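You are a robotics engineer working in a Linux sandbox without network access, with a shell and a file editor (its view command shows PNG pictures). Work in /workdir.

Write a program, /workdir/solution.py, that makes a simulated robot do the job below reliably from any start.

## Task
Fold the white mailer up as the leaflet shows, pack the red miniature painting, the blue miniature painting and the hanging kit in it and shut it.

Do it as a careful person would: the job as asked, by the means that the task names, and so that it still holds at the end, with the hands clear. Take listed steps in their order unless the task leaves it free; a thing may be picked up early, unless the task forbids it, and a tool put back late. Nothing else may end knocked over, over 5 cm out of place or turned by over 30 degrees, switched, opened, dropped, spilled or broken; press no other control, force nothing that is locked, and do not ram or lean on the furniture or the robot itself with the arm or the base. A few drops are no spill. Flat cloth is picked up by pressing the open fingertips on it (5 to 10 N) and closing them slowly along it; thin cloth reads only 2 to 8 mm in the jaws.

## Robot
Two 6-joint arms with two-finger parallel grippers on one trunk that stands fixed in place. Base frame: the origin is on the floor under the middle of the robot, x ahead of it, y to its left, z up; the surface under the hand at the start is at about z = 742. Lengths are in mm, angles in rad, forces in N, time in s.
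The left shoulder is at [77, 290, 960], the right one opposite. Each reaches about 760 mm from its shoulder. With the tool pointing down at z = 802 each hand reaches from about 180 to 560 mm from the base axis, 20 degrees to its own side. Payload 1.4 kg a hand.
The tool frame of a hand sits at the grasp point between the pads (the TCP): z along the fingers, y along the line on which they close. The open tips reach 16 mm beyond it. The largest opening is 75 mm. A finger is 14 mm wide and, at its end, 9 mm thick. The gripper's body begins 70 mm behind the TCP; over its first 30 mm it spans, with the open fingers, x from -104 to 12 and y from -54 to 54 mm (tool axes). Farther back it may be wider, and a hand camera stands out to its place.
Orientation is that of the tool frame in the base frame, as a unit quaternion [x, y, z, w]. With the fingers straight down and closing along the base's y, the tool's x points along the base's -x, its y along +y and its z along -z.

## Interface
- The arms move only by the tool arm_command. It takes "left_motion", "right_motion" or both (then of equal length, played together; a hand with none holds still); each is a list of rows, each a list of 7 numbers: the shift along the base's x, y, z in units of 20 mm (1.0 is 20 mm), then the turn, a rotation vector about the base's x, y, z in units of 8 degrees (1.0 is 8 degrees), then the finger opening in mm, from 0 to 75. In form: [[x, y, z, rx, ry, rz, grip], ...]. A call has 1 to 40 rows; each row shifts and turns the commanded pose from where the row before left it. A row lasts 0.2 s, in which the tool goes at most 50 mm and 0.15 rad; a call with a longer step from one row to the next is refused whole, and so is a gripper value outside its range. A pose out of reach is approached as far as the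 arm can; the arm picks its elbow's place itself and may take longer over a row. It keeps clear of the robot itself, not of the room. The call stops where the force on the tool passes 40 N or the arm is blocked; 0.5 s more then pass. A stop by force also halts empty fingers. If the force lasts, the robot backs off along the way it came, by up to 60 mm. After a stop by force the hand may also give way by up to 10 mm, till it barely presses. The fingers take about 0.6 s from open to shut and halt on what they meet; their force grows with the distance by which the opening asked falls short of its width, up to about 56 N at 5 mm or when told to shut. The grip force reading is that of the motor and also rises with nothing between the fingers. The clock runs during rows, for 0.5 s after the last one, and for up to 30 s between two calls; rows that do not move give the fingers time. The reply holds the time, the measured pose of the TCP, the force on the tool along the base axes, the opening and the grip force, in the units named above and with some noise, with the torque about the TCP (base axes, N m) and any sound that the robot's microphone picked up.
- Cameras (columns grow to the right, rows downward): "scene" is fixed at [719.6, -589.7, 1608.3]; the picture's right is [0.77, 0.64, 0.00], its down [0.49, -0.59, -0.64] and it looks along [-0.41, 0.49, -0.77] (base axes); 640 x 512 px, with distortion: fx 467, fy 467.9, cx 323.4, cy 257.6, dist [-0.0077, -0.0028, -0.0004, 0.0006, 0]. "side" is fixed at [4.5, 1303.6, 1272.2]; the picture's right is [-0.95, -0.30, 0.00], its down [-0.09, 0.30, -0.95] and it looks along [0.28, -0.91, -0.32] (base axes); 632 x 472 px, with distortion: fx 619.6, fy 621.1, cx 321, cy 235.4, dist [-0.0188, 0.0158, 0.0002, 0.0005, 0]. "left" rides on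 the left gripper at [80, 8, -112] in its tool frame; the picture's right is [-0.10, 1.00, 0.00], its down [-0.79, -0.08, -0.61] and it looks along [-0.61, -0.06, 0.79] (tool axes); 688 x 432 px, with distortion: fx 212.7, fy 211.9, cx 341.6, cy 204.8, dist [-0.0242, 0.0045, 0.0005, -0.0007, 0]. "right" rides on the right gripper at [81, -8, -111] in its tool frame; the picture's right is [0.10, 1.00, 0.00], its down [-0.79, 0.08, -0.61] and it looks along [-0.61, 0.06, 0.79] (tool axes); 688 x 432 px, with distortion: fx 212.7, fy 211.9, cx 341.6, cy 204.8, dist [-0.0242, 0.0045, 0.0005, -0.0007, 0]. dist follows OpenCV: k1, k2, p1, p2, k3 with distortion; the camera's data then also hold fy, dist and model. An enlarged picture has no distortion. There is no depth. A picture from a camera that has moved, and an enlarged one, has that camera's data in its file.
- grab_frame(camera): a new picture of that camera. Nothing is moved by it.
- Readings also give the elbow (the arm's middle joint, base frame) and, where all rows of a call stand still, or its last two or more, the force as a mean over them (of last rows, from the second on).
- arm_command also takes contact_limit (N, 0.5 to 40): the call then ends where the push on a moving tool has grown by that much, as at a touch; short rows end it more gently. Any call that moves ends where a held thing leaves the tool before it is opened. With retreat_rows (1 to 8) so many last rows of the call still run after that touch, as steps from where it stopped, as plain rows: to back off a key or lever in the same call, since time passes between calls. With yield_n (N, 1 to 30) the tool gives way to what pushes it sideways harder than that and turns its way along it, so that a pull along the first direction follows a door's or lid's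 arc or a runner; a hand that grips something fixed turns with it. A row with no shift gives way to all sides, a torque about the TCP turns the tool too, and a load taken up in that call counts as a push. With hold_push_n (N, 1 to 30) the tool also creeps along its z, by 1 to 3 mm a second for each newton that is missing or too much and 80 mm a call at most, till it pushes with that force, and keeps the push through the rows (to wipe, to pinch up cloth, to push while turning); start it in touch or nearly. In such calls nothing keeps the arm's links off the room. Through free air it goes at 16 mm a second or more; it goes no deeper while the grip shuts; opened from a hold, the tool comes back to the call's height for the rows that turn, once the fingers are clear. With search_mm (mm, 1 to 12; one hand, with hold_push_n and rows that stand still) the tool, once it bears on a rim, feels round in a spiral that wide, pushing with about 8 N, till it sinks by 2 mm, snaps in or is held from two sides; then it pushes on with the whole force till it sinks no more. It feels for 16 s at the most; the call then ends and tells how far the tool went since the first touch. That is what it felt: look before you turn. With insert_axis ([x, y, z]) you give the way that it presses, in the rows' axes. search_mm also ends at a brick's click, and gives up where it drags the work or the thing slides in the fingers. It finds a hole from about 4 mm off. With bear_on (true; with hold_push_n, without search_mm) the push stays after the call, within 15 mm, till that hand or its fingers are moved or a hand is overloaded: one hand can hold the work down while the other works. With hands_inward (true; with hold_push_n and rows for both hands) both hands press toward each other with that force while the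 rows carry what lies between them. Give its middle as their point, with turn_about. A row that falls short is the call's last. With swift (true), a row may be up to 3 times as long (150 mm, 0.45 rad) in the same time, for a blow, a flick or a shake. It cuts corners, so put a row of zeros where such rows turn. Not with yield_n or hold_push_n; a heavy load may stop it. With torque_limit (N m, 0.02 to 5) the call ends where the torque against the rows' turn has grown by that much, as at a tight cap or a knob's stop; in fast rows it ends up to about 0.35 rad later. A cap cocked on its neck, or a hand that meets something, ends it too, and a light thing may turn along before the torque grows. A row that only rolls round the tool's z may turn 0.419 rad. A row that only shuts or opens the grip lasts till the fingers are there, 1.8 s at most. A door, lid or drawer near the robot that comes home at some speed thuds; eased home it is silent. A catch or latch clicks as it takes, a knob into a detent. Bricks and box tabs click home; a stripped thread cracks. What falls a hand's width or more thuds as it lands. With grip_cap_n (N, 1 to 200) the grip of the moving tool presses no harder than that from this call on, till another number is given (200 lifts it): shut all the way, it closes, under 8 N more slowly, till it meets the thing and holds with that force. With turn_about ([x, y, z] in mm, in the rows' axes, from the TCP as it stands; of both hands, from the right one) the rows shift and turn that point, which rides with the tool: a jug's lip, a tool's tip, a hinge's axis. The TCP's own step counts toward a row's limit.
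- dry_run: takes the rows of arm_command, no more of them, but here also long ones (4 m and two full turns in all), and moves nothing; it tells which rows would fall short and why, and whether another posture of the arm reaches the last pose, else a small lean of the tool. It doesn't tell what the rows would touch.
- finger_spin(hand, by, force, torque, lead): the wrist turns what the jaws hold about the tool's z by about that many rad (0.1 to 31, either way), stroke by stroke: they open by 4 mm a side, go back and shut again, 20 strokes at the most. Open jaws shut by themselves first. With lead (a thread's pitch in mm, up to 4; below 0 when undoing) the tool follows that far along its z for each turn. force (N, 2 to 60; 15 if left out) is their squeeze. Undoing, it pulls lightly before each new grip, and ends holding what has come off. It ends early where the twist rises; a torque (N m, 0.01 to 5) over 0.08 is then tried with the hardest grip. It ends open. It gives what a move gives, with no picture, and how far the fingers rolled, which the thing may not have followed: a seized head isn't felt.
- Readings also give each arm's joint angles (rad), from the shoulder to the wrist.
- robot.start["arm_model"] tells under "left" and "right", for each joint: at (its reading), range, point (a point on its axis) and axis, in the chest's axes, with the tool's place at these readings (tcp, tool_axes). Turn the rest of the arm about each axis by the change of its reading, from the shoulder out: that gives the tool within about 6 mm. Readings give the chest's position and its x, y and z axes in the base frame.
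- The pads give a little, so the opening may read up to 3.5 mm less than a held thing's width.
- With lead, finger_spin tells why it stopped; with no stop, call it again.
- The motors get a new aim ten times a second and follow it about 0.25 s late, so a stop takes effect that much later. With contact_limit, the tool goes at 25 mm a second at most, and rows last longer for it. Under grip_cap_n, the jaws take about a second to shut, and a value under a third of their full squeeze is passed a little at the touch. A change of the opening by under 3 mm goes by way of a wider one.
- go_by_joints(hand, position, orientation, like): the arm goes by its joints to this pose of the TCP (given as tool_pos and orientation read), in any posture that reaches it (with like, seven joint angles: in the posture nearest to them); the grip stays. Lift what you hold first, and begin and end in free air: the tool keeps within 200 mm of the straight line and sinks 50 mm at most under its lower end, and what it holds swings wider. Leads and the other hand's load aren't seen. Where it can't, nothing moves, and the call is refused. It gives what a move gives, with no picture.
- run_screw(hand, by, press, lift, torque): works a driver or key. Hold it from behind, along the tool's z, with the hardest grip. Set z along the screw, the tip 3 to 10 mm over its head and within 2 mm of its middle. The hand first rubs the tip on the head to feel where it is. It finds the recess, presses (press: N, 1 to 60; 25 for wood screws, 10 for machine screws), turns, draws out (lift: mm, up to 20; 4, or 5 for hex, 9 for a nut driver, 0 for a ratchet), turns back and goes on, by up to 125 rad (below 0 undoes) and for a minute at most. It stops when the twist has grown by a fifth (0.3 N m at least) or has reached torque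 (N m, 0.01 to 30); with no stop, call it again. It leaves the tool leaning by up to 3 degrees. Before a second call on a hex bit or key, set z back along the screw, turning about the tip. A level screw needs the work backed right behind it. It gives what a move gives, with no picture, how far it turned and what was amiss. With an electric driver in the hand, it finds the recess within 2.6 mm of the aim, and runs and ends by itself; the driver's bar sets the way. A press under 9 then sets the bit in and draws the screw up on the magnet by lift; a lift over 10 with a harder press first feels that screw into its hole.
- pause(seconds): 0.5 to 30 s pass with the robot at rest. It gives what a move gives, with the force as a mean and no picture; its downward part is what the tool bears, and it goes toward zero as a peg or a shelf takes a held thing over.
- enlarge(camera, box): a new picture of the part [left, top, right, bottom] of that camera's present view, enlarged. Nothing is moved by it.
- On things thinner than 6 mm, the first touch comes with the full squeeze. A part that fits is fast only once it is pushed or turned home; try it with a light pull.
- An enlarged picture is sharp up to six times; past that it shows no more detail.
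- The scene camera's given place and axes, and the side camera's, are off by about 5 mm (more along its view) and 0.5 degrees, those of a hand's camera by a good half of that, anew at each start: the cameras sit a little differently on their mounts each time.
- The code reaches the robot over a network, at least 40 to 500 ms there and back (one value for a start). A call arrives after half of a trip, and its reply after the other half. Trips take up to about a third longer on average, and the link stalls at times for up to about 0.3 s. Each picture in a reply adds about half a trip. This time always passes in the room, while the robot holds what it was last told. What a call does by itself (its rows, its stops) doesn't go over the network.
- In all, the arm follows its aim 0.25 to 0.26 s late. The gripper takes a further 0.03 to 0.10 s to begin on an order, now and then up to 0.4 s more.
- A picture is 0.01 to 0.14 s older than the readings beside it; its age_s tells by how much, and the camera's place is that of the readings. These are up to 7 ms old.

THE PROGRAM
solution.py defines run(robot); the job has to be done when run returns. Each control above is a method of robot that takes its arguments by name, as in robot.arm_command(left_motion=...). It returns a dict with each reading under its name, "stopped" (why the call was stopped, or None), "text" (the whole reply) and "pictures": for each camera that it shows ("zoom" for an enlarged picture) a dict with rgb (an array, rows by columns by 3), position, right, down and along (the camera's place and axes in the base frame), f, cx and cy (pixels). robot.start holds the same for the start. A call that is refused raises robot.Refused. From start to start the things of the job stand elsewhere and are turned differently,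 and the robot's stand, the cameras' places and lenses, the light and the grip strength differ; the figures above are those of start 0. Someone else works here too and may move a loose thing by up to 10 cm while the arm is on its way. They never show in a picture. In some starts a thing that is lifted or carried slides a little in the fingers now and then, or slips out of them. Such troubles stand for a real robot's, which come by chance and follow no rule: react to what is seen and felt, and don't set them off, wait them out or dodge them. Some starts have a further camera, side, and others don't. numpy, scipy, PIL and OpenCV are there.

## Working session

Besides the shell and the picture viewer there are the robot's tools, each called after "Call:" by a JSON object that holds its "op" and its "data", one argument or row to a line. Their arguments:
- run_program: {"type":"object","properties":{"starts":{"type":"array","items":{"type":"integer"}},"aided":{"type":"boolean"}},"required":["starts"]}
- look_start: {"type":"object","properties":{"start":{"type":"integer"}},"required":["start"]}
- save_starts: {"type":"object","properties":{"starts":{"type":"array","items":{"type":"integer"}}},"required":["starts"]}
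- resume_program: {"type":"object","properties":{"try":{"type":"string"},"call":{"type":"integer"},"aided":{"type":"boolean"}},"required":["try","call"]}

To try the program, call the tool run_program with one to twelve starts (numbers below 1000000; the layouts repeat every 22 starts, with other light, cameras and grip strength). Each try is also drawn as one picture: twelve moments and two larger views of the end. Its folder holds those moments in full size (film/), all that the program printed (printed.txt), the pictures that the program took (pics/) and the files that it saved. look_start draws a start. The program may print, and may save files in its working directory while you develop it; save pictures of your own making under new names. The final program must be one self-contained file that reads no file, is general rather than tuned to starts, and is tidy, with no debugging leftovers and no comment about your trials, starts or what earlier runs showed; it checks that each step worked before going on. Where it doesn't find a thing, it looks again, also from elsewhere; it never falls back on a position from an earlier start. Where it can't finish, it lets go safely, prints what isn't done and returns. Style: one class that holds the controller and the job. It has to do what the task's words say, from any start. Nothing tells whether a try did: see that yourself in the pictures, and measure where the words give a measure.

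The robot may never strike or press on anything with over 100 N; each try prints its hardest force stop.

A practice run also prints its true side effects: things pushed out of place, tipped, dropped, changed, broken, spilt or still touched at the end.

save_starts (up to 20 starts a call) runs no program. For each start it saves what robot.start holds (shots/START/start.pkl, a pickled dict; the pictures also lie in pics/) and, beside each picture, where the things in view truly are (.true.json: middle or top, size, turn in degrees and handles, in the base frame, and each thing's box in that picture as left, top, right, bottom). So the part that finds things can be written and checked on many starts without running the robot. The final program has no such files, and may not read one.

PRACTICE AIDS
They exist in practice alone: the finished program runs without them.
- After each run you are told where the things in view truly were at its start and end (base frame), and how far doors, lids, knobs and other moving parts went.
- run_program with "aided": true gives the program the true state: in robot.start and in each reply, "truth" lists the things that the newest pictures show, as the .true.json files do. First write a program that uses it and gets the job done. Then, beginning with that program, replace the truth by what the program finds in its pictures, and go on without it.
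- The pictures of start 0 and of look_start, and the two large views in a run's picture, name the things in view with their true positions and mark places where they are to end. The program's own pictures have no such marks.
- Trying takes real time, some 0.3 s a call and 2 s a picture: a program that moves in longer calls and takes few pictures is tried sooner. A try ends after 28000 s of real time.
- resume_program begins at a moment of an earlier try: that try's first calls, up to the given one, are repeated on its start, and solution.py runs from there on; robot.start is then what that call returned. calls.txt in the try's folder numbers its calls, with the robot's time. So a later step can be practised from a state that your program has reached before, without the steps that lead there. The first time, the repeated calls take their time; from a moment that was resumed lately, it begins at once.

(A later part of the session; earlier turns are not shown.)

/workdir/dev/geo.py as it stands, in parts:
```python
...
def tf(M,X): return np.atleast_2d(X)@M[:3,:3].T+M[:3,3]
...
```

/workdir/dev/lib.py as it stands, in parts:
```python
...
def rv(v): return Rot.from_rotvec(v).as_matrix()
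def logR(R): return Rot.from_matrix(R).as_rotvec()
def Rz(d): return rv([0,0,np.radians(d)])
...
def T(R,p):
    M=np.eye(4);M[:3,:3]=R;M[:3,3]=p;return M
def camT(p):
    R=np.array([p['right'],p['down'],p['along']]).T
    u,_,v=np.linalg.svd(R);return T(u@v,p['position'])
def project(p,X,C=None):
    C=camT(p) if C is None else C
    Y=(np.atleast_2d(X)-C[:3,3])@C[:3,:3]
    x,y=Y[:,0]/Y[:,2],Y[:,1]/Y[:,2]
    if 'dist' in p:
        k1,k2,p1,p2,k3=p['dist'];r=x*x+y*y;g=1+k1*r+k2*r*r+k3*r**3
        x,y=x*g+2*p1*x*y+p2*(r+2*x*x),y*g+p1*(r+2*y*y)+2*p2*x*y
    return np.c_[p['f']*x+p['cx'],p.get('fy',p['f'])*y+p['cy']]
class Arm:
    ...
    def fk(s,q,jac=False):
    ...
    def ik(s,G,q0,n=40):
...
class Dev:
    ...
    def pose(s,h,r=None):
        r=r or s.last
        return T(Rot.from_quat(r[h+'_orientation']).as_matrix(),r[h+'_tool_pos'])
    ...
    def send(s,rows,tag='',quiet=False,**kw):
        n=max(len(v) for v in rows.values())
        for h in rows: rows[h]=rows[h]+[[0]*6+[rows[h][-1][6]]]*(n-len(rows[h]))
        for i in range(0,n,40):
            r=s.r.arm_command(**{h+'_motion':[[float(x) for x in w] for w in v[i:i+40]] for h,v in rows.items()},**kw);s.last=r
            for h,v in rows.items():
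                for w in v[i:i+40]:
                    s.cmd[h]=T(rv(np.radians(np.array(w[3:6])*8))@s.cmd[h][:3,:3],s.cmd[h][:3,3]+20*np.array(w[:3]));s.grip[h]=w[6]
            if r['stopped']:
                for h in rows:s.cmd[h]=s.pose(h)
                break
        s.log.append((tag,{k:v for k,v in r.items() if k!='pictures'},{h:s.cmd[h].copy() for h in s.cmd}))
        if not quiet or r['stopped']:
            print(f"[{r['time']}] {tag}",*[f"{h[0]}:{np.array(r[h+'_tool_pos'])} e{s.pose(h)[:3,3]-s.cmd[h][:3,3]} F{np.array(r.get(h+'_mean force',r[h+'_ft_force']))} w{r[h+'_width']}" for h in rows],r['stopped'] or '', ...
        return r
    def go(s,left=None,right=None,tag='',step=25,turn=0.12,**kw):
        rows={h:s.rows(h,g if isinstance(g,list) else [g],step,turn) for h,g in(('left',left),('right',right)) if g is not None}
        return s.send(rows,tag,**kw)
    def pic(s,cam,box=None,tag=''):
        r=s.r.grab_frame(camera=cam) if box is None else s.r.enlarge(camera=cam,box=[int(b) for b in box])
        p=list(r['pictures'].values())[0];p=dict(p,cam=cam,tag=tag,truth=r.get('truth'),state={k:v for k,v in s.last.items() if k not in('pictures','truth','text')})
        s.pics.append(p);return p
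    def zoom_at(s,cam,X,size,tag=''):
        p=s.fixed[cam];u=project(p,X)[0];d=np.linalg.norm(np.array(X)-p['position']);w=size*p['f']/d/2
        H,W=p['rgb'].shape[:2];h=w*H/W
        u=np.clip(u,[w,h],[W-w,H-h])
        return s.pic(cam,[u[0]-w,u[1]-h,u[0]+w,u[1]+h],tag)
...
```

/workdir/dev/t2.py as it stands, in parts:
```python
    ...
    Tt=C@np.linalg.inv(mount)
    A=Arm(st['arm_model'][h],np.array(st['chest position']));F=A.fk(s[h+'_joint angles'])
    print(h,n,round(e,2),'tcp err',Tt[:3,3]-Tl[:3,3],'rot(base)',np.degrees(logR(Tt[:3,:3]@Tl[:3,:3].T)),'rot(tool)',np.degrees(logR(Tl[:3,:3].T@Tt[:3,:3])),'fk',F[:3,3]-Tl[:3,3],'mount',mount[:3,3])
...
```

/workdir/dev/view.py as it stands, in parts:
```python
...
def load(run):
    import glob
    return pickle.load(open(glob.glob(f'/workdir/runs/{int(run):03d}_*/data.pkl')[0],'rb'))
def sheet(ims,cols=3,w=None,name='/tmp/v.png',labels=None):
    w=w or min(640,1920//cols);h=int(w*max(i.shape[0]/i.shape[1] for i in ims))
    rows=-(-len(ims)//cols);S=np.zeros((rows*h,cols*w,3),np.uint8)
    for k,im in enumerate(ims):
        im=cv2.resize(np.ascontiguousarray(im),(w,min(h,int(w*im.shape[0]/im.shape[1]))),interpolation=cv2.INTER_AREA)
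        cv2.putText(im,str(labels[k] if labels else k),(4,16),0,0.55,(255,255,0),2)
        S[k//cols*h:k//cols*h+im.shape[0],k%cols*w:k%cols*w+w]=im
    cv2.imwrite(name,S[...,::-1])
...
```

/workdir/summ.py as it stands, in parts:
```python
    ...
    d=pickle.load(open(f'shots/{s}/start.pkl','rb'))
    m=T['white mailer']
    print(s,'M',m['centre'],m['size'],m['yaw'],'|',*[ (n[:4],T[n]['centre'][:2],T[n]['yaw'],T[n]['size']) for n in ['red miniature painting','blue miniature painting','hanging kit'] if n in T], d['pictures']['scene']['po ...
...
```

```bash
cd /workdir/dev; cat > t3.py <<'E'
from view import *
from geo import *
res=pickle.load(open('/tmp/cal.pkl','rb'))
st=pickle.load(open('../shots/1/start.pkl','rb'))
np.set_printoptions(precision=2)
for h in('left','right'):
    A=Arm(st['arm_model'][h],np.array(st['chest position']))
    R=[r for r in res if r[0]==h]
    mount=R[0][3].copy();mount[:3,3]=np.mean([r[3][:3,3] for r in R],0)
    Q=[A.ik(camT(r[6])@np.linalg.inv(mount),r[1])[0] for r in R]
    # joint deltas
    for r,q in zip(R,Q):
        qt,_=A.ik(r[2]@np.linalg.inv(mount),q);print(h,q[A.J],np.degrees(qt-q)[A.J])
    for name,use in(('off',[1,0,0,0]),('off+cam',[1,1,0,0]),('off+cam+sag',[1,1,1,0]),('all',[1,1,1,1])):
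        def f(x):
            e=[]
            for r,q in zip(R,Q):
                M,J,P=A.fk(q,True)
                g=np.array([0,0,-1.]);c=M[:3,3]-M[:3,2]*120-M[:3,0]*44
                tau=np.array([J[3:,j]@(np.cross(c-P[j],g)*1.2+(j<3)*np.cross(P[3]-P[j],g)*1.+(j<2)*np.cross(P[2]-P[j],g)*1.) for j in range(6)])/1000
                qq=q.copy();qq[A.J]+=np.radians(x[:6]+use[2]*x[12:18]*tau)
                C=T(rv(np.radians(x[18:21])*use[3]),x[21:24]*use[3])@A.fk(qq)@mount@T(rv(np.radians(x[6:9])*use[1]),x[9:12]*use[1])
                E1=C@np.linalg.inv(mount);E2=r[2]@np.linalg.inv(mount)
                e+=[*(E1[:3,3]-E2[:3,3]),*(3*np.degrees(logR(E1[:3,:3]@E2[:3,:3].T)))]
            return np.r_[e,x*0.1]
        s=least_squares(f,np.zeros(24));e=s.fun[:-24].reshape(-1,6)
        print(name,'rms',e.std(0)/[1,1,1,3,3,3],s.x)
E
python3 t3.py
```

```text
left [0.65 0.5  1.51 1.13 1.56 0.65] [ 0.62 -0.5   0.58 -1.52  1.78 -0.83]
left [0.7  0.83 1.04 1.53 1.55 0.15] [ 0.58  0.25 -0.29 -1.22  1.85 -0.6 ]
left [0.68 0.98 0.84 1.24 1.55 0.13] [ 0.98 -0.44  0.93 -1.49  1.92 -0.7 ]
left [ 0.73  1.    0.82  1.29  1.5  -0.68] [ 0.84  0.2  -0.16 -0.87  2.11 -0.58]
left [0.63 0.87 1.07 1.16 1.62 1.12] [ 0.78 -0.67  1.27 -1.56  1.83 -1.12]
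left [0.81 0.6  1.69 0.79 1.61 0.97] [ 0.44 -0.34  0.62 -1.05  1.89 -0.97]
left [ 0.39  0.67  1.41  0.65  1.43 -0.13] [ 0.95 -0.62  0.44 -0.81  1.93 -0.81]
left [0.67 0.99 0.9  1.5  2.   0.86] [ 0.64 -0.3   0.65 -1.73  1.75 -0.57]
left [0.33 0.51 1.79 0.58 1.09 0.57] [ 0.73 -0.55  0.68 -1.16  1.82 -0.99]
left [1.14 0.25 2.19 0.28 2.25 1.13] [ 0.48 -0.8   1.4  -1.91  1.63 -1.85]
off rms [1.36 1.28 1.12 0.23 0.15 0.28] [ 0.73 -0.51  0.92 -1.57  1.84 -0.86  0.    0.    0.    0.    0.    0.    0.    0.    0.    0.    0.    0.    0.    0.    0.    0.    0.    0.  ]
off+cam rms [1.28 0.73 1.09 0.23 0.15 0.28] [ 0.76 -0.56  1.38 -1.85  1.82 -0.64 -0.01 -0.12  0.14  0.27  2.26 -0.05  0.    0.    0.    0.    0.    0.    0.    0.    0.    0.    0.    0.  ]
off+cam+sag rms [1.12 0.56 0.74 0.14 0.14 0.27] [ 0.81 -1.37  3.38 -1.26  1.87 -0.78 -0.05 -0.05 -0.04  0.39  0.32  1.12  0.    0.81 -4.99 11.17  1.86 -0.    0.    0.    0.    0.    0.    0.  ]
all rms [0.91 0.44 0.37 0.1  0.15 0.17] [-2.18 -1.51  2.09 -0.96  1.24 -0.78  0.03  0.14 -0.17  0.5   1.05  0.59 -0.    1.27 -2.57 10.72  5.69  0.    0.08 -1.03 -3.15  2.48  5.26 -5.19]
right [0.65 0.49 1.52 1.12 1.57 0.66] [-0.2  -0.03  0.41 -1.79 -0.07 -1.26]
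right [0.7  0.83 1.06 1.53 1.55 0.12] [ 0.03  0.33  0.17 -2.22 -0.43 -0.81]
right [0.68 1.   0.81 1.27 1.55 0.11] [ 0.2   0.66 -0.9  -0.93 -0.12 -1.03]
right [ 0.74  1.    0.83  1.29  1.51 -0.71] [ 0.37 -1.2   2.77 -3.06 -0.14 -0.5 ]
right [0.63 0.88 1.06 1.16 1.61 1.09] [-0.42 -0.17  0.8  -1.67 -0.14 -1.73]
right [0.82 0.61 1.69 0.79 1.61 0.95] [-0.45  0.35  0.09 -1.3  -0.07 -1.49]
right [ 0.4   0.68  1.42  0.66  1.44 -0.16] [ 0.28 -0.6   0.52 -1.32  0.13 -1.13]
right [0.68 1.01 0.89 1.52 2.   0.84] [-0.49  0.78 -0.86 -1.01 -0.37 -1.08]
right [0.34 0.52 1.79 0.58 1.09 0.54] [-0.07 -0.53  0.73 -1.86  0.15 -1.19]
right [1.14 0.26 2.19 0.29 2.23 1.1 ] [-0.5   0.   -0.11 -0.67 -0.18 -2.  ]
off rms [1.99 2.12 1.61 0.35 0.22 0.24] [-0.1  -0.09  0.54 -1.76 -0.14 -1.22  0.    0.    0.    0.    0.    0.    0.    0.    0.    0.    0.    0.    0.    0.    0.    0.    0.    0.  ]
off+cam rms [0.95 0.69 1.1  0.25 0.16 0.26] [-0.33 -0.78  1.79 -2.05 -0.57 -0.19 -0.31  0.49 -1.24  0.33  2.63  3.12  0.    0.    0.    0.    0.    0.    0.    0.    0.    0.    0.    0.  ]
off+cam+sag rms [0.85 0.76 0.9  0.2  0.15 0.25] [-0.31 -1.65  2.75 -1.66 -0.57 -0.27 -0.36  0.42 -1.17  0.27  1.32  4.38  0.    0.72 -2.4   6.67  7.34 -0.    0.    0.    0.    0.    0.    0.  ]
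all rms [0.73 0.65 0.41 0.07 0.1  0.14] [-2.01 -1.17  1.54 -1.22 -1.   -0.83 -0.13  0.32 -0.81 -0.21  2.78  4.68  0.    0.8  -1.52  8.14  5.14  0.   -0.24 -0.76  1.41  1.67 -4.21 -4.84]
```

```bash
cd /workdir/dev; cat > t4.py <<'E'
from view import *
from geo import *
D=load(5);P=D['pics'];res=pickle.load(open('/tmp/cal.pkl','rb'))
ims=[]
for k,r,plane in((12,res[0],'xz'),(17,res[3],'yz')):
    p=P[k];Tt=r[2]@np.linalg.inv(r[3]);s=4
    a=np.arange(-130,110,1/s);b=np.arange(-170,40,1/s);A,B=np.meshgrid(a,b)
    X=np.c_[A.ravel(),np.full(A.size,42),B.ravel()] if plane=='xz' else np.c_[np.zeros(A.size),A.ravel(),B.ravel()]
    u=project(p,tf(Tt,X)).astype(np.float32).reshape(A.shape+(2,))
    im=cv2.remap(p['rgb'],u[...,0],u[...,1],cv2.INTER_CUBIC);im=(255*(im/255.)**0.6).astype(np.uint8)
    for x in range(-120,110,10):
        for z in range(-160,40,10): cv2.circle(im,(int((x+130)*s),int((z+170)*s)),2 if x%50==0 and z%50==0 else 1,(255,0,0) if x==0 or z==0 else (0,255,0),-1)
    ims.append(im)
sheet(ims,2,960)
E
python3 t4.py
```

```text
(no output)
```

View /tmp/v.png

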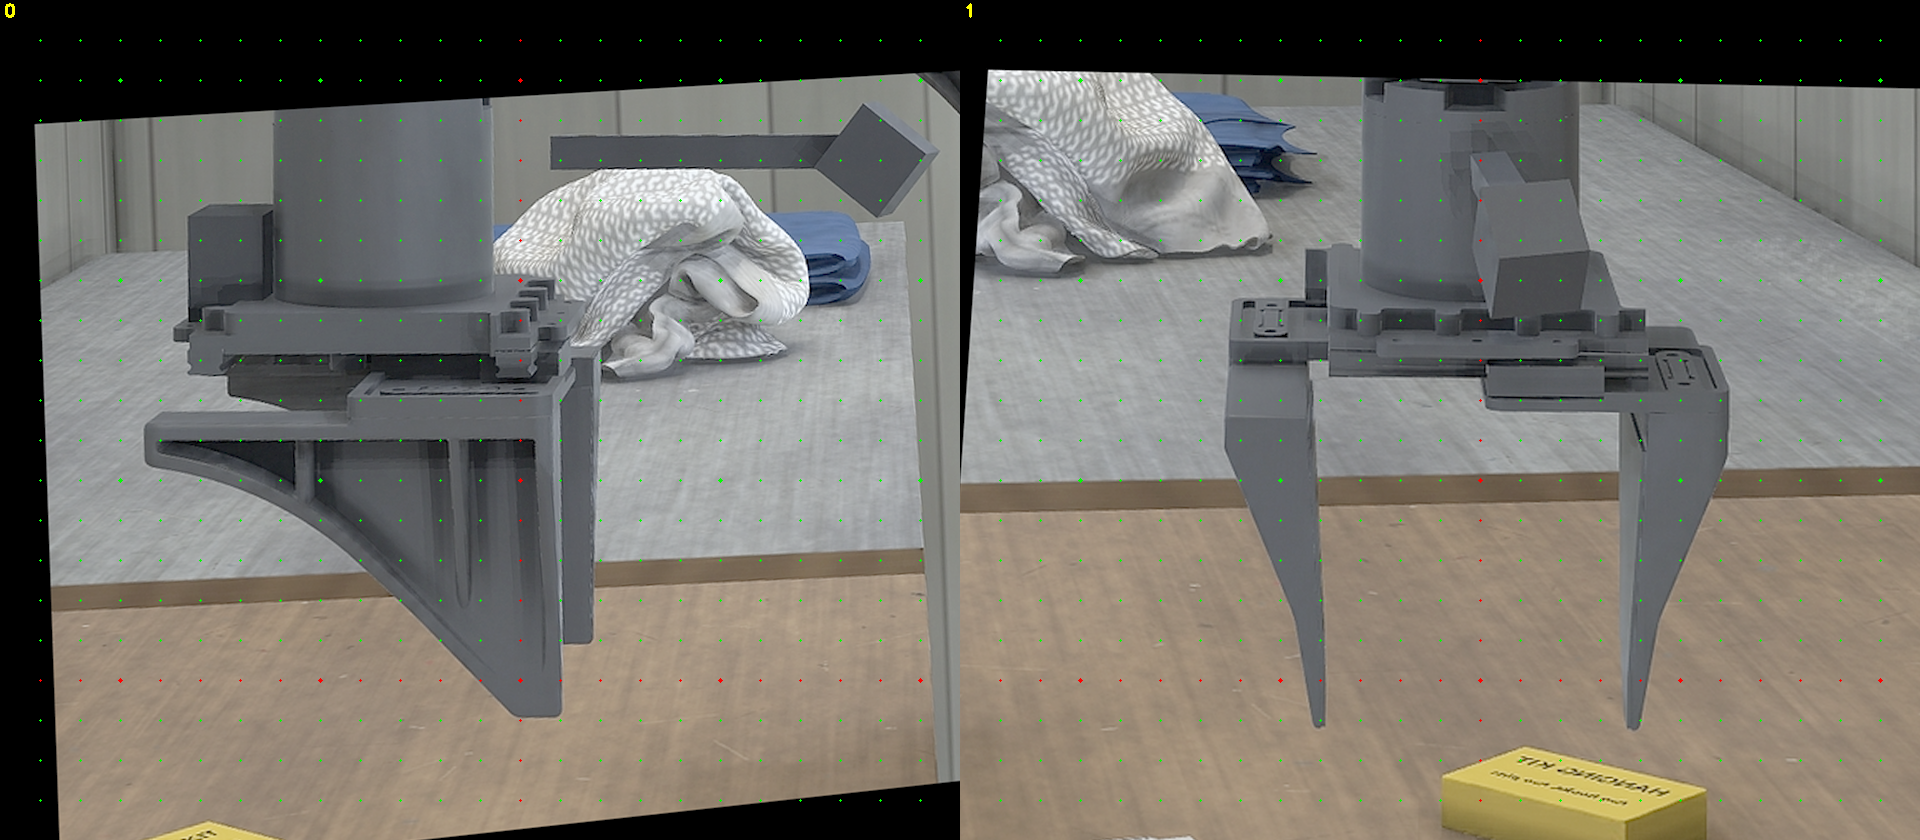

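```bash
cd /workdir/dev; cat > rig.py <<'E'
from geo import *
import sys,os
SH={'front wall':'F','back wall':'B','lid':'L','lid flap':'T','tuck flap':'T'}
def short(n):
    n=n.replace('white mailer','').strip()
    return SH.get(n,''.join(w[0] for w in n.split()))
class Rig(Dev):
    def __init__(s,robot,cal=None,start=None):
        s.out=open('log.txt','w');sys.stdout=s.out
        st=pickle.load(open(f'/workdir/shots/{start}/start.pkl','rb'))
        super().__init__(robot,st);s.fixed=st['pictures']
        s.arm={h:Arm(st['arm_model'][h],np.array(st['chest position'])) for h in('left','right')}
        s.off=cal;s.q={h:np.array(s.last[h+'_joint angles']) for h in s.arm};s.M=np.eye(4);s.ang={}
    def true(s,h):
        A=s.arm[h];q=A.ik(s.pose(h),s.last[h+'_joint angles'],3)[0];q[A.J]+=s.off[h];return A.fk(q)
    def tocmd(s,h,G):
        A=s.arm[h];q,e=A.ik(G,s.q[h]);s.q[h]=q.copy()
        if e>1: print('  IK short',h,round(e,1),q)
        q[A.J]-=s.off[h];return A.fk(q)
    def mv(s,left=None,right=None,tag='',fix=0,**kw):
        "goals in the mailer frame"
        G={}
        for h,g in(('left',left),('right',right)):
            if g is None:continue
            g=g if isinstance(g,list) else [g]
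            G[h]=[(s.tocmd(h,s.M@x[0]),x[1]) if isinstance(x,tuple) else s.tocmd(h,s.M@x) for x in g]
        r=s.go(**G,tag=tag,quiet=True,**kw)
        for i in range(fix):
            N={}
            for h in G:
                g=G[h][-1];g=g[0] if isinstance(g,tuple) else g
                N[h]=s.cmd[h].copy();N[h][:3,3]+=g[:3,3]-s.pose(h)[:3,3]
            r=s.go(**N,tag=tag,quiet=True)
        s.rep(tag,G)
        return r
    def rep(s,tag,hands=('left','right')):
        r=s.last;Mi=np.linalg.inv(s.M)
        print(f"[{r['time']}] {tag}",*[f"{h[0]}:{(Mi@s.true(h))[:3,3]} e{Mi[:3,:3]@(s.pose(h)[:3,3]-s.cmd[h][:3,3])} F{Mi[:3,:3]@np.array(r.get(h+'_mean force',r[h+'_ft_force']))} w{r[h+'_width']}" for h in hands],r['stopped'] or '',[l for l in r['text'].split('\n') if 'sound' in l or 'short' in l or 'hear' in l] or '')
    def see(s,X=(0,0,30),size=420,cam='scene',tag='',update=False):
        p=s.zoom_at(cam,tf(s.M,X)[0],size,tag) if cam in('scene','side') else s.pic(cam,tag=tag)
        s.tr(p['truth'],update,len(s.pics)-1);return p
    def tr(s,truth,update=False,n=''):
        if not truth:return
        a={short(t['name']):t['now'] for t in truth if 'now' in t};s.ang.update(a)
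        m=[t for t in truth if t['name']=='white mailer']
        if m and update:s.M=T(Rz(m[0]['yaw']),[*m[0]['centre'][:2],m[0]['foot_top_z'][0]])
        print(f'    #{n}',*[f'{k}={v:.0f}' for k,v in sorted(a.items()) if abs(v)>=1],*[f"M{t['centre']} {t['yaw']} tilt{t['tilt']}" for t in m],'| unseen',*[k for k in sorted(s.ang) if k not in a and abs(s.ang[k])>=1])
    def save(s): super().save();s.out.flush()
def tool(z,x):
    z=np.array(z,float);z/=np.linalg.norm(z);x=np.array(x,float);x-=z*(x@z);x/=np.linalg.norm(x)
    return np.c_[x,np.cross(z,x),z]
def at(R,p,tip=(0,0,15)): return T(R,np.array(p,float)-R@np.array(tip,float))
CAL1={'left':np.radians([0.73,-0.51,0.92,-1.57,1.84,-0.86]),'right':np.radians([-0.33,-0.78,1.79,-2.05,-0.57,-0.19])}
E
cd ..; cat > solution.py <<'E'
import sys; sys.path.insert(0,'/workdir/dev')
from rig import *
def run(robot):
    d=Rig(robot,CAL1,1); d.tr(robot.start['truth'],True)
    try: job(d)
    finally: d.save()
def job(d):
    RL=tool([.35,0,-1],[0,-1,0])
    RR=tool([-1,0,-1],[0,-1,0]); tip=(0,-39,15) if (RR@[0,-39,15])[2]<(RR@[0,39,15])[2] else (0,39,15)
    print(tip)
    d.mv(left=(at(RL,[-20,0,25]),0),right=at(RR,[258,0,25],tip),fix=1,tag='above')
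    for z in (10,6,3,0,-3,-6):
        d.mv(left=at(RL,[-20,0,z]),right=at(RR,[258,0,max(z,-3)],tip),tag=f'z{z}')
    d.see((245,0,0),130)
    for x in (250,246,243,240,237,234):
        d.mv(right=at(RR,[x,0,-1],tip),tag=f'x{x}')
    d.see((245,0,0),130); d.see(cam='right')
    for x,z in ((234,3),(234,8),(232,15),(225,30)):
        d.mv(right=at(RR,[x,0,z],tip),tag=f'up{z}')
        d.see((200,0,0),250)
E
```

```text
(no output)
```

Call:
{"op": "run_program", "data": {
  "starts": [1],
  "aided": true
}}

```text
start 1: the program ran to its end; ended at 17 s after 25 calls; force stops 0; side effects: art mailer is still touched; picture: runs/006_start1/film.png
truly, at the start (base frame, mm): white mailer middle [373.0, 16.0, 743.0], turned -101.0 degrees; red miniature painting middle [353.0, 446.0, 750.0], turned 94.0 degrees; white mailer inside top [377.0, 15.0, 745.0], turned -101.0 degrees; blue miniature painting middle [550.0, 308.0, 750.0], turned -60.0 degrees; hanging kit middle [497.0, -234.0, 750.0], turned -132.0 degrees; white mailer left front ear middle [304.0, 146.0, 743.0], turned to -0.0 degrees (shut 90.0, open 0.0); white mailer left inner wall middle [411.0, 221.0, 743.0], turned to 0.0 degrees (shut 90.0, open 0.0); white mailer left wall top middle [404.0, 183.0, 743.0], turned to 0.0 degrees (shut 90.0, open 0.0); white mailer left outer wall middle [397.0, 144.0, 743.0], turned to -0.0 degrees (shut 90.0, open 0.0); white mailer left back ear middle [484.0, 112.0, 743.0], turned to 0.0 degrees (shut 90.0, open 0.0); white mailer front wall middle [282.0, 33.0, 743.0], turned to 0.0 degrees (shut 90.0, open 0.0); white mailer right inner wall middle [334.0, -190.0, 743.0], turned to 0.0 degrees (shut 90.0, open 0.0); white mailer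 back wall middle [464.0, -1.0, 743.0], turned to -0.0 degrees (shut 90.0, open 0.0); white mailer right wall top middle [342.0, -151.0, 743.0], turned to 0.0 degrees (shut 90.0, open 0.0); white mailer left lid wing middle [574.0, 89.0, 743.0], turned to 0.0 degrees (shut 90.0, open 0.0); white mailer right front ear middle [262.0, -81.0, 743.0], turned to -0.0 degrees (shut 90.0, open 0.0)
truly, at the end (base frame, mm): white mailer middle [373.0, 16.0, 743.0], turned -101.0 degrees; red miniature painting middle [353.0, 446.0, 750.0], turned 94.0 degrees; white mailer inside top [377.0, 15.0, 745.0], turned -101.0 degrees; blue miniature painting middle [550.0, 308.0, 750.0], turned -60.0 degrees; hanging kit middle [497.0, -234.0, 750.0], turned -132.0 degrees; white mailer right inner wall middle [334.0, -190.0, 744.0], turned to -0.0 degrees (shut 90.0, open 0.0); white mailer right wall top middle [342.0, -151.0, 744.0], turned to -0.0 degrees (shut 90.0, open 0.0); white mailer back wall middle [464.0, -1.0, 743.0], turned to 0.0 degrees (shut 90.0, open 0.0); white mailer front wall middle [282.0, 33.0, 743.0], turned to 0.0 degrees (shut 90.0, open 0.0); white mailer right outer wall middle [349.0, -112.0, 743.0], turned to 0.0 degrees (shut 90.0, open 0.0); white mailer left outer wall middle [397.0, 144.0, 743.0], turned to 0.0 degrees (shut 90.0, open 0.0); white mailer left back ear middle [484.0, 112.0, 743.0], turned to 0.0 degrees (shut 90.0, open 0.0); white mailer left front ear middle [304.0, 146.0, 743.0], turned to 0.0 degrees (shut 90.0, open 0.0); white mailer left wall top middle [404.0, 183.0, 743.0], turned to -0.0 degrees (shut 90.0, open 0.0); white mailer right back ear middle [442.0, -114.0, 743.0], turned to 0.0 degrees (shut 90.0, open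 0.0); white mailer right front ear middle [262.0, -81.0, 744.0], turned to 0.0 degrees (shut 90.0, open 0.0)
truly, parts that move: white mailer left front ear turns from 90 (shut) to 0 (open) degrees: -0 at the start, -0 to -0 on the way, 0 at the end; white mailer left inner wall turns from 90 (shut) to 0 (open) degrees: 0 at the start, 0 to 0 on the way, 0 at the end; white mailer left wall top turns from 90 (shut) to 0 (open) degrees: 0 at the start, 0 to 0 on the way, -0 at the end; white mailer left outer wall turns from 90 (shut) to 0 (open) degrees: -0 at the start, -0 to -0 on the way, 0 at the end; white mailer left back ear turns from 90 (shut) to 0 (open) degrees: 0 at the start, 0 to 0 on the way, 0 at the end; white mailer front wall turns from 90 (shut) to 0 (open) degrees: 0 at the start, 0 to 0 on the way, 0 at the end; white mailer right inner wall turns from 90 (shut) to 0 (open) degrees: 0 at the start, 0 to 0 on the way, -0 at the end; white mailer back wall turns from 90 (shut) to 0 (open) degrees: -0 at the start, -0 to -0 on the way, 0 at the end
```

```bash
cd /workdir; cat > v <<'E'
#!/bin/bash
# usage: v [pics] [cols] [w]  -- latest run
r=$(ls -d /workdir/runs/* | tail -1); n=$(basename $r | cut -d_ -f1); echo $r
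[ -z "$Q" ] && cat $r/log.txt | tail -${N:-80}
python3 /workdir/dev/view.py $((10#$n)) "${1:-all}" ${2:-4} ${3:-420}
E
chmod +x v; ./v
```

```text
/workdir/runs/006_start1
    # M[373.0, 16.0, 743.0] -101.0 tilt0 | unseen
(0, -39, 15)
[3.4] above l:[-24.4   0.1  39.7] e[-2.1 -0.5  1.6] F[-0.5 -3.6  0.9] w0.0 r:[241.4  -0.4  63. ] e[ 0.7 -0.2  1.3] F[ 0.5 -1.1  0.8] w75.1  
[4.2] z10 l:[-25.2   1.8  27. ] e[-0.3  1.8  2.8] F[0.1 0.6 1.1] w0.0 r:[241.4   0.5  48.9] e[0.4 0.5 0.8] F[ 0.2 -1.4  0.7] w75.1  
[5.0] z6 l:[-24.8   1.9  23.7] e[0.1 1.9 3.5] F[2.1 6.6 0.3] w0.0 r:[242.3   0.2  44.5] e[1.3 0.2 0.4] F[-0.8 -1.4  1.2] w75.1  
[5.7] z3 l:[-24.7   1.9  20.6] e[0.2 1.9 3.4] F[ 0.4 -0.4  1.6] w0.0 r:[241.7   0.2  42.1] e[0.7 0.2 0.9] F[ 0.2 -2.8  4.2] w75.0  
[6.5] z0 l:[-24.5   2.   20.2] e[0.4 2.  6. ] F[0.4 1.8 2.6] w0.0 r:[241.2   0.1  42.2] e[0.2 0.1 4.1] F[ 1.  -0.2  4.7] w75.1  
[7.3] z-3 l:[-24.2   1.8  19.7] e[0.8 1.8 8.6] F[0.4 1.1 3.6] w0.0 r:[241.4   0.2  41.9] e[0.4 0.2 6.9] F[ 1.3 -2.8  6.5] w74.8  
[8.1] z-6 l:[-24.3   1.9  19.5] e[ 0.6  1.9 11.4] F[-1.5 -2.3  4.7] w0.0 r:[241.4   0.2  42. ] e[0.4 0.2 7. ] F[ 1.8 -0.9  7.7] w74.8  
    #0 M[373.0, 16.0, 743.0] -101.0 tilt0 | unseen
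[9.0] x250 r:[240.1   1.5  41.8] e[7.2 1.5 4.8] F[8.3 1.6 8. ] w74.9  
[9.7] x246 r:[239.    1.6  41.5] e[10.1  1.6  4.6] F[ 9.   1.3 11. ] w74.9  
[10.5] x243 r:[238.4   2.   41.1] e[12.5  1.9  4.2] F[10.6  1.  10.9] w74.9  
[11.3] x240 r:[238.    2.3  40.9] e[15.1  2.3  4.1] F[12.  -0.2 12.5] w74.9  
[12.3] x237 r:[237.1   2.3  40.4] e[17.3  2.2  3.6] F[12.   0.6 13.4] w75.0  
[13.0] x234 r:[236.6   2.5  40.2] e[19.8  2.4  3.5] F[13.1 -0.2 13. ] w75.0  
    #1 M[373.0, 16.0, 743.0] -101.0 tilt0 | unseen
    #2 M[373.0, 16.0, 743.0] -101.0 tilt0 | unseen
[14.0] up3 r:[219.3   2.2  44.8] e[2.3 2.2 3.9] F[0.9 0.8 1.8] w75.0  
    #3 M[373.0, 16.0, 743.0] -101.0 tilt0 | unseen
[14.9] up8 r:[217.9   1.7  45.5] e[ 0.9  1.7 -0.7] F[ 0.3 -1.2 -1.3] w75.0  
    #4 M[373.0, 16.0, 743.0] -101.0 tilt0 | unseen
[15.8] up15 r:[217.7   0.4  48.7] e[ 2.7  0.3 -4.5] F[-0.   0.7 -1.3] w75.0  
    #5 M[373.0, 16.0, 743.0] -101.0 tilt0 | unseen
[16.7] up30 r:[209.4   0.1  64.4] e[ 1.4  0.1 -3.8] F[ 0.4 -0.1 -2.6] w75.0  
    #6 M[373.0, 16.0, 743.0] -101.0 tilt0 | unseen
```

View /tmp/v.png

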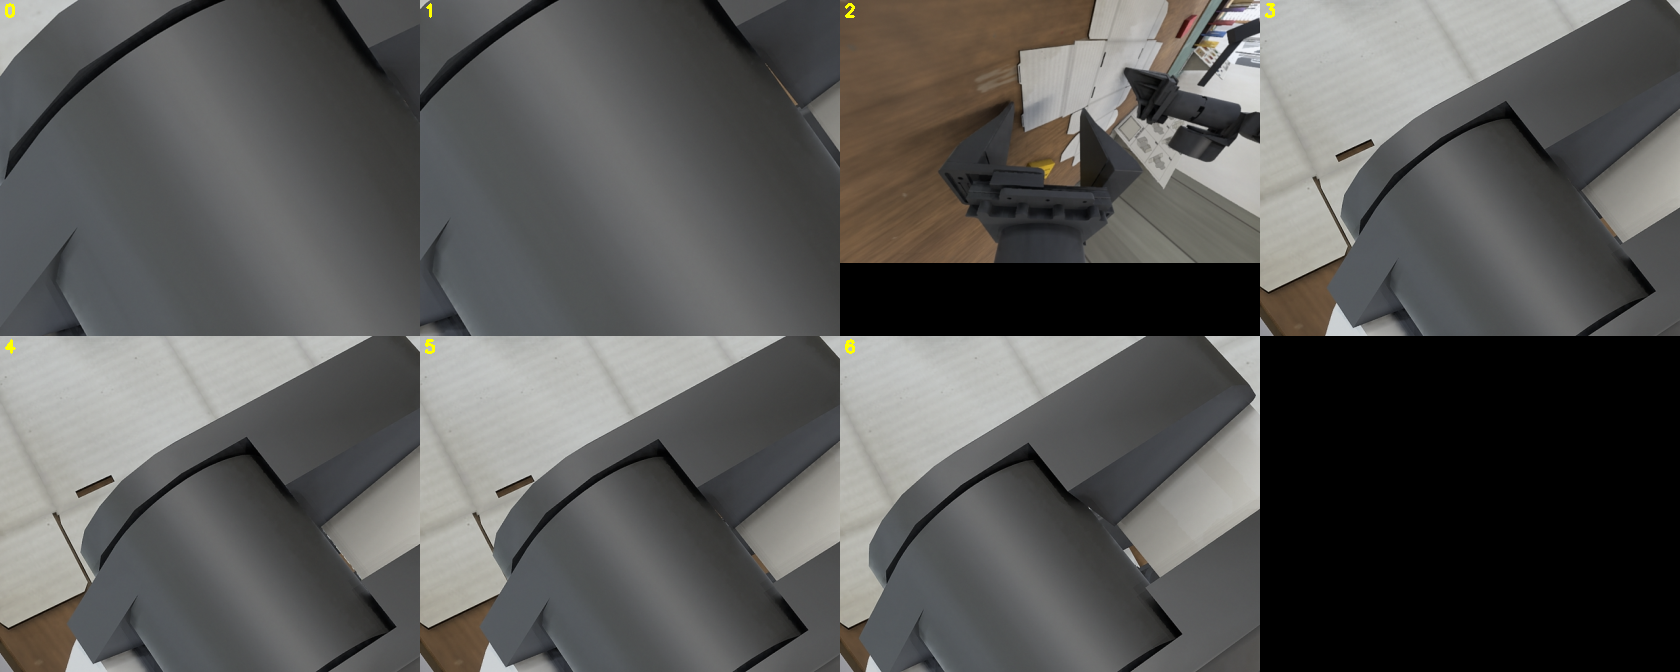

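```bash
cd /workdir; cat > solution.py <<'E'
import sys; sys.path.insert(0,'/workdir/dev')
from rig import *
def run(robot):
    p=robot.start['pictures']['scene']['position']
    st=[s for s in range(40) if np.allclose(pickle.load(open(f'/workdir/shots/{s}/start.pkl','rb'))['pictures']['scene']['position'],p)][0]
    d=Rig(robot,{'left':np.zeros(6),'right':np.zeros(6)},st); d.tr(robot.start['truth'],True)
    try: job(d)
    finally: d.save()
def job(d):
    rng=np.random.default_rng(1);c=d.M[:3,3].copy();d.M0=d.M;d.M=np.eye(4)
    d.go(left=T(DOWN,[300,450,950]),right=T(DOWN,[300,-450,950]),tag='aside')
    for h,sg in(('left',1),('right',-1)):
        n=0
        while n<26:
            P=c+[rng.uniform(-130,100),sg*rng.uniform(-80,200),rng.uniform(70,170)]
            R=rv([sg*rng.uniform(-.9,.3),rng.uniform(-.7,.15),0])@Rz(sg*rng.uniform(-130,50))@DOWN
            G=T(R,P);A=d.arm[h];q,e=A.ik(G,A.at)
            if e>.1 or np.min(np.r_[(q-A.rng[:,0])[A.J],(A.rng[:,1]-q)[A.J]])<.12: continue
            cam=tf(G,[88,0,-122])[0];view=R@[-.3,0,.95];hit=cam+view*(742-cam[2])/view[2]
            if cam[2]<800 or np.linalg.norm(hit[:2]-c[:2])>130 or P[2]-50*abs(R[2,1])<790:continue
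            qs=[np.array(d.last[h+'_joint angles'])*(1-t)+q*t for t in np.linspace(0,1,7)[1:]]
            d.go(**{h:[A.fk(x) for x in qs]+[G]},step=40,turn=.14,tag=h);n+=1
            d.pic(h,tag='view')
            if n in(1,2,3): d.pic(h,[240,130,440,256],tag='tips')
        d.go(**{h:T(DOWN,[300,sg*450,950])})
E
```

```text
(no output)
```

Call:
{"op": "run_program", "data": {
  "starts": [33,37],
  "aided": true
}}

```text
start 33: the program ran to its end; ended at 220 s after 113 calls; force stops 0; side effects: none; picture: runs/007_start33/film.png
truly, at the start (base frame, mm): white mailer middle [418.0, 12.0, 743.0], turned -104.0 degrees; red miniature painting middle [507.0, 312.0, 750.0], turned -134.0 degrees; white mailer inside top [422.0, 11.0, 745.0], turned -104.0 degrees; blue miniature painting middle [572.0, 193.0, 750.0], turned -17.0 degrees; hanging kit middle [402.0, -290.0, 750.0], turned 173.0 degrees; white mailer right front ear middle [301.0, -78.0, 743.0], turned to -0.0 degrees (shut 90.0, open 0.0); white mailer right outer wall middle [387.0, -114.0, 743.0], turned to -0.0 degrees (shut 90.0, open 0.0); white mailer right wall top middle [377.0, -153.0, 743.0], turned to 0.0 degrees (shut 90.0, open 0.0); white mailer front wall middle [328.0, 34.0, 743.0], turned to 0.0 degrees (shut 90.0, open 0.0); white mailer right inner wall middle [368.0, -191.0, 743.0], turned to 0.0 degrees (shut 90.0, open 0.0); white mailer right back ear middle [479.0, -122.0, 743.0], turned to 0.0 degrees (shut 90.0, open 0.0); white mailer back wall middle [508.0, -11.0, 743.0], turned to -0.0 degrees (shut 90.0, open 0.0); white mailer left front ear middle [356.0, 146.0, 743.0], turned to -0.0 degrees (shut 90.0, open 0.0); white mailer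 left outer wall middle [449.0, 138.0, 743.0], turned to -0.0 degrees (shut 90.0, open 0.0); white mailer right lid wing middle [570.0, -138.0, 743.0], turned to 0.0 degrees (shut 90.0, open 0.0); white mailer left back ear middle [534.0, 102.0, 743.0], turned to 0.0 degrees (shut 90.0, open 0.0)
truly, at the end (base frame, mm): white mailer middle [418.0, 12.0, 743.0], turned -104.0 degrees; red miniature painting middle [507.0, 312.0, 750.0], turned -134.0 degrees; white mailer inside top [422.0, 11.0, 745.0], turned -104.0 degrees; blue miniature painting middle [572.0, 193.0, 750.0], turned -17.0 degrees; hanging kit middle [402.0, -290.0, 750.0], turned 173.0 degrees; white mailer right inner wall middle [368.0, -191.0, 743.0], turned to 0.0 degrees (shut 90.0, open 0.0); white mailer left inner wall middle [468.0, 215.0, 743.0], turned to 0.0 degrees (shut 90.0, open 0.0); white mailer left front ear middle [356.0, 146.0, 743.0], turned to -0.0 degrees (shut 90.0, open 0.0); white mailer right wall top middle [377.0, -153.0, 743.0], turned to 0.0 degrees (shut 90.0, open 0.0); white mailer left wall top middle [458.0, 177.0, 743.0], turned to 0.0 degrees (shut 90.0, open 0.0); white mailer left outer wall middle [449.0, 138.0, 743.0], turned to -0.0 degrees (shut 90.0, open 0.0); white mailer right outer wall middle [387.0, -114.0, 743.0], turned to -0.0 degrees (shut 90.0, open 0.0); white mailer right front ear middle [301.0, -78.0, 743.0], turned to -0.0 degrees (shut 90.0, open 0.0); white mailer right back ear middle [479.0, -122.0, 743.0], turned to 0.0 degrees (shut 90.0, open 0.0); leaflet middle [741.0, 419.0, 875.0], turned -87.0 degrees
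truly, parts that move: white mailer right front ear turns from 90 (shut) to 0 (open) degrees: -0 at the start, -0 to -0 on the way, -0 at the end; white mailer right outer wall turns from 90 (shut) to 0 (open) degrees: -0 at the start, -0 to -0 on the way, -0 at the end; white mailer right wall top turns from 90 (shut) to 0 (open) degrees: 0 at the start, 0 to 0 on the way, 0 at the end; white mailer front wall turns from 90 (shut) to 0 (open) degrees: 0 at the start, 0 to 0 on the way, 0 at the end; white mailer right inner wall turns from 90 (shut) to 0 (open) degrees: 0 at the start, 0 to 0 on the way, 0 at the end; white mailer right back ear turns from 90 (shut) to 0 (open) degrees: 0 at the start, 0 to 0 on the way, 0 at the end; white mailer back wall turns from 90 (shut) to 0 (open) degrees: -0 at the start, -0 to -0 on the way, -0 at the end; white mailer left front ear turns from 90 (shut) to 0 (open) degrees: -0 at the start, -0 to -0 on the way, -0 at the end

start 37: the program ran to its end; ended at 204 s after 113 calls; force stops 0; side effects: none; picture: runs/007_start37/film.png
truly, at the start (base frame, mm): white mailer middle [415.0, -68.0, 743.0], turned -68.0 degrees; red miniature painting middle [463.0, 156.0, 750.0], turned -101.0 degrees; white mailer inside top [419.0, -67.0, 745.0], turned -68.0 degrees; blue miniature painting middle [424.0, 258.0, 750.0], turned 75.0 degrees; hanging kit middle [485.0, -463.0, 750.0], turned -36.0 degrees; white mailer front wall middle [329.0, -103.0, 743.0], turned to -0.0 degrees (shut 90.0, open 0.0); white mailer right front ear middle [373.0, -209.0, 743.0], turned to -0.0 degrees (shut 90.0, open 0.0); white mailer right outer wall middle [463.0, -189.0, 743.0], turned to -0.0 degrees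 (shut 90.0, open 0.0); white mailer left front ear middle [288.0, 5.0, 743.0], turned to -0.0 degrees (shut 90.0, open 0.0); white mailer right wall top middle [478.0, -226.0, 743.0], turned to 0.0 degrees (shut 90.0, open 0.0); white mailer right inner wall middle [492.0, -263.0, 743.0], turned to 0.0 degrees (shut 90.0, open 0.0); white mailer left outer wall middle [367.0, 52.0, 743.0], turned to -0.0 degrees (shut 90.0, open 0.0); white mailer right back ear middle [543.0, -142.0, 743.0], turned to 0.0 degrees (shut 90.0, open 0.0); white mailer back wall middle [502.0, -34.0, 743.0], turned to -0.0 degrees (shut 90.0, open 0.0); white mailer left inner wall middle [338.0, 126.0, 743.0], turned to 0.0 degrees (shut 90.0, open 0.0); white mailer left wall top middle [353.0, 89.0, 743.0], turned to 0.0 degrees (shut 90.0, open 0.0)
truly, at the end (base frame, mm): white mailer middle [415.0, -68.0, 743.0], turned -68.0 degrees; red miniature painting middle [463.0, 156.0, 750.0], turned -101.0 degrees; white mailer inside top [419.0, -67.0, 745.0], turned -68.0 degrees; blue miniature painting middle [424.0, 258.0, 750.0], turned 75.0 degrees; hanging kit middle [485.0, -463.0, 750.0], turned -36.0 degrees; white mailer right front ear middle [373.0, -209.0, 743.0], turned to -0.0 degrees (shut 90.0, open 0.0); white mailer right inner wall middle [492.0, -263.0, 743.0], turned to 0.0 degrees (shut 90.0, open 0.0); white mailer right wall top middle [478.0, -226.0, 743.0], turned to 0.0 degrees (shut 90.0, open 0.0); white mailer right outer wall middle [463.0, -189.0, 743.0], turned to -0.0 degrees (shut 90.0, open 0.0); white mailer left inner wall middle [338.0, 126.0, 743.0], turned to 0.0 degrees (shut 90.0, open 0.0); white mailer front wall middle [329.0, -103.0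, 743.0], turned to -0.0 degrees (shut 90.0, open 0.0); white mailer left wall top middle [353.0, 89.0, 743.0], turned to 0.0 degrees (shut 90.0, open 0.0); white mailer right back ear middle [543.0, -142.0, 743.0], turned to 0.0 degrees (shut 90.0, open 0.0); white mailer left outer wall middle [367.0, 52.0, 743.0], turned to -0.0 degrees (shut 90.0, open 0.0)
truly, parts that move: white mailer front wall turns from 90 (shut) to 0 (open) degrees: -0 at the start, -0 to -0 on the way, -0 at the end; white mailer right front ear turns from 90 (shut) to 0 (open) degrees: -0 at the start, -0 to -0 on the way, -0 at the end; white mailer right outer wall turns from 90 (shut) to 0 (open) degrees: -0 at the start, -0 to -0 on the way, -0 at the end; white mailer left front ear turns from 90 (shut) to 0 (open) degrees: -0 at the start, -0 to -0 on the way, -0 at the end; white mailer right wall top turns from 90 (shut) to 0 (open) degrees: 0 at the start, 0 to 0 on the way, 0 at the end; white mailer right inner wall turns from 90 (shut) to 0 (open) degrees: 0 at the start, 0 to 0 on the way, 0 at the end; white mailer left outer wall turns from 90 (shut) to 0 (open) degrees: -0 at the start, -0 to -0 on the way, -0 at the end; white mailer right back ear turns from 90 (shut) to 0 (open) degrees: 0 at the start, 0 to 0 on the way, 0 at the end
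```

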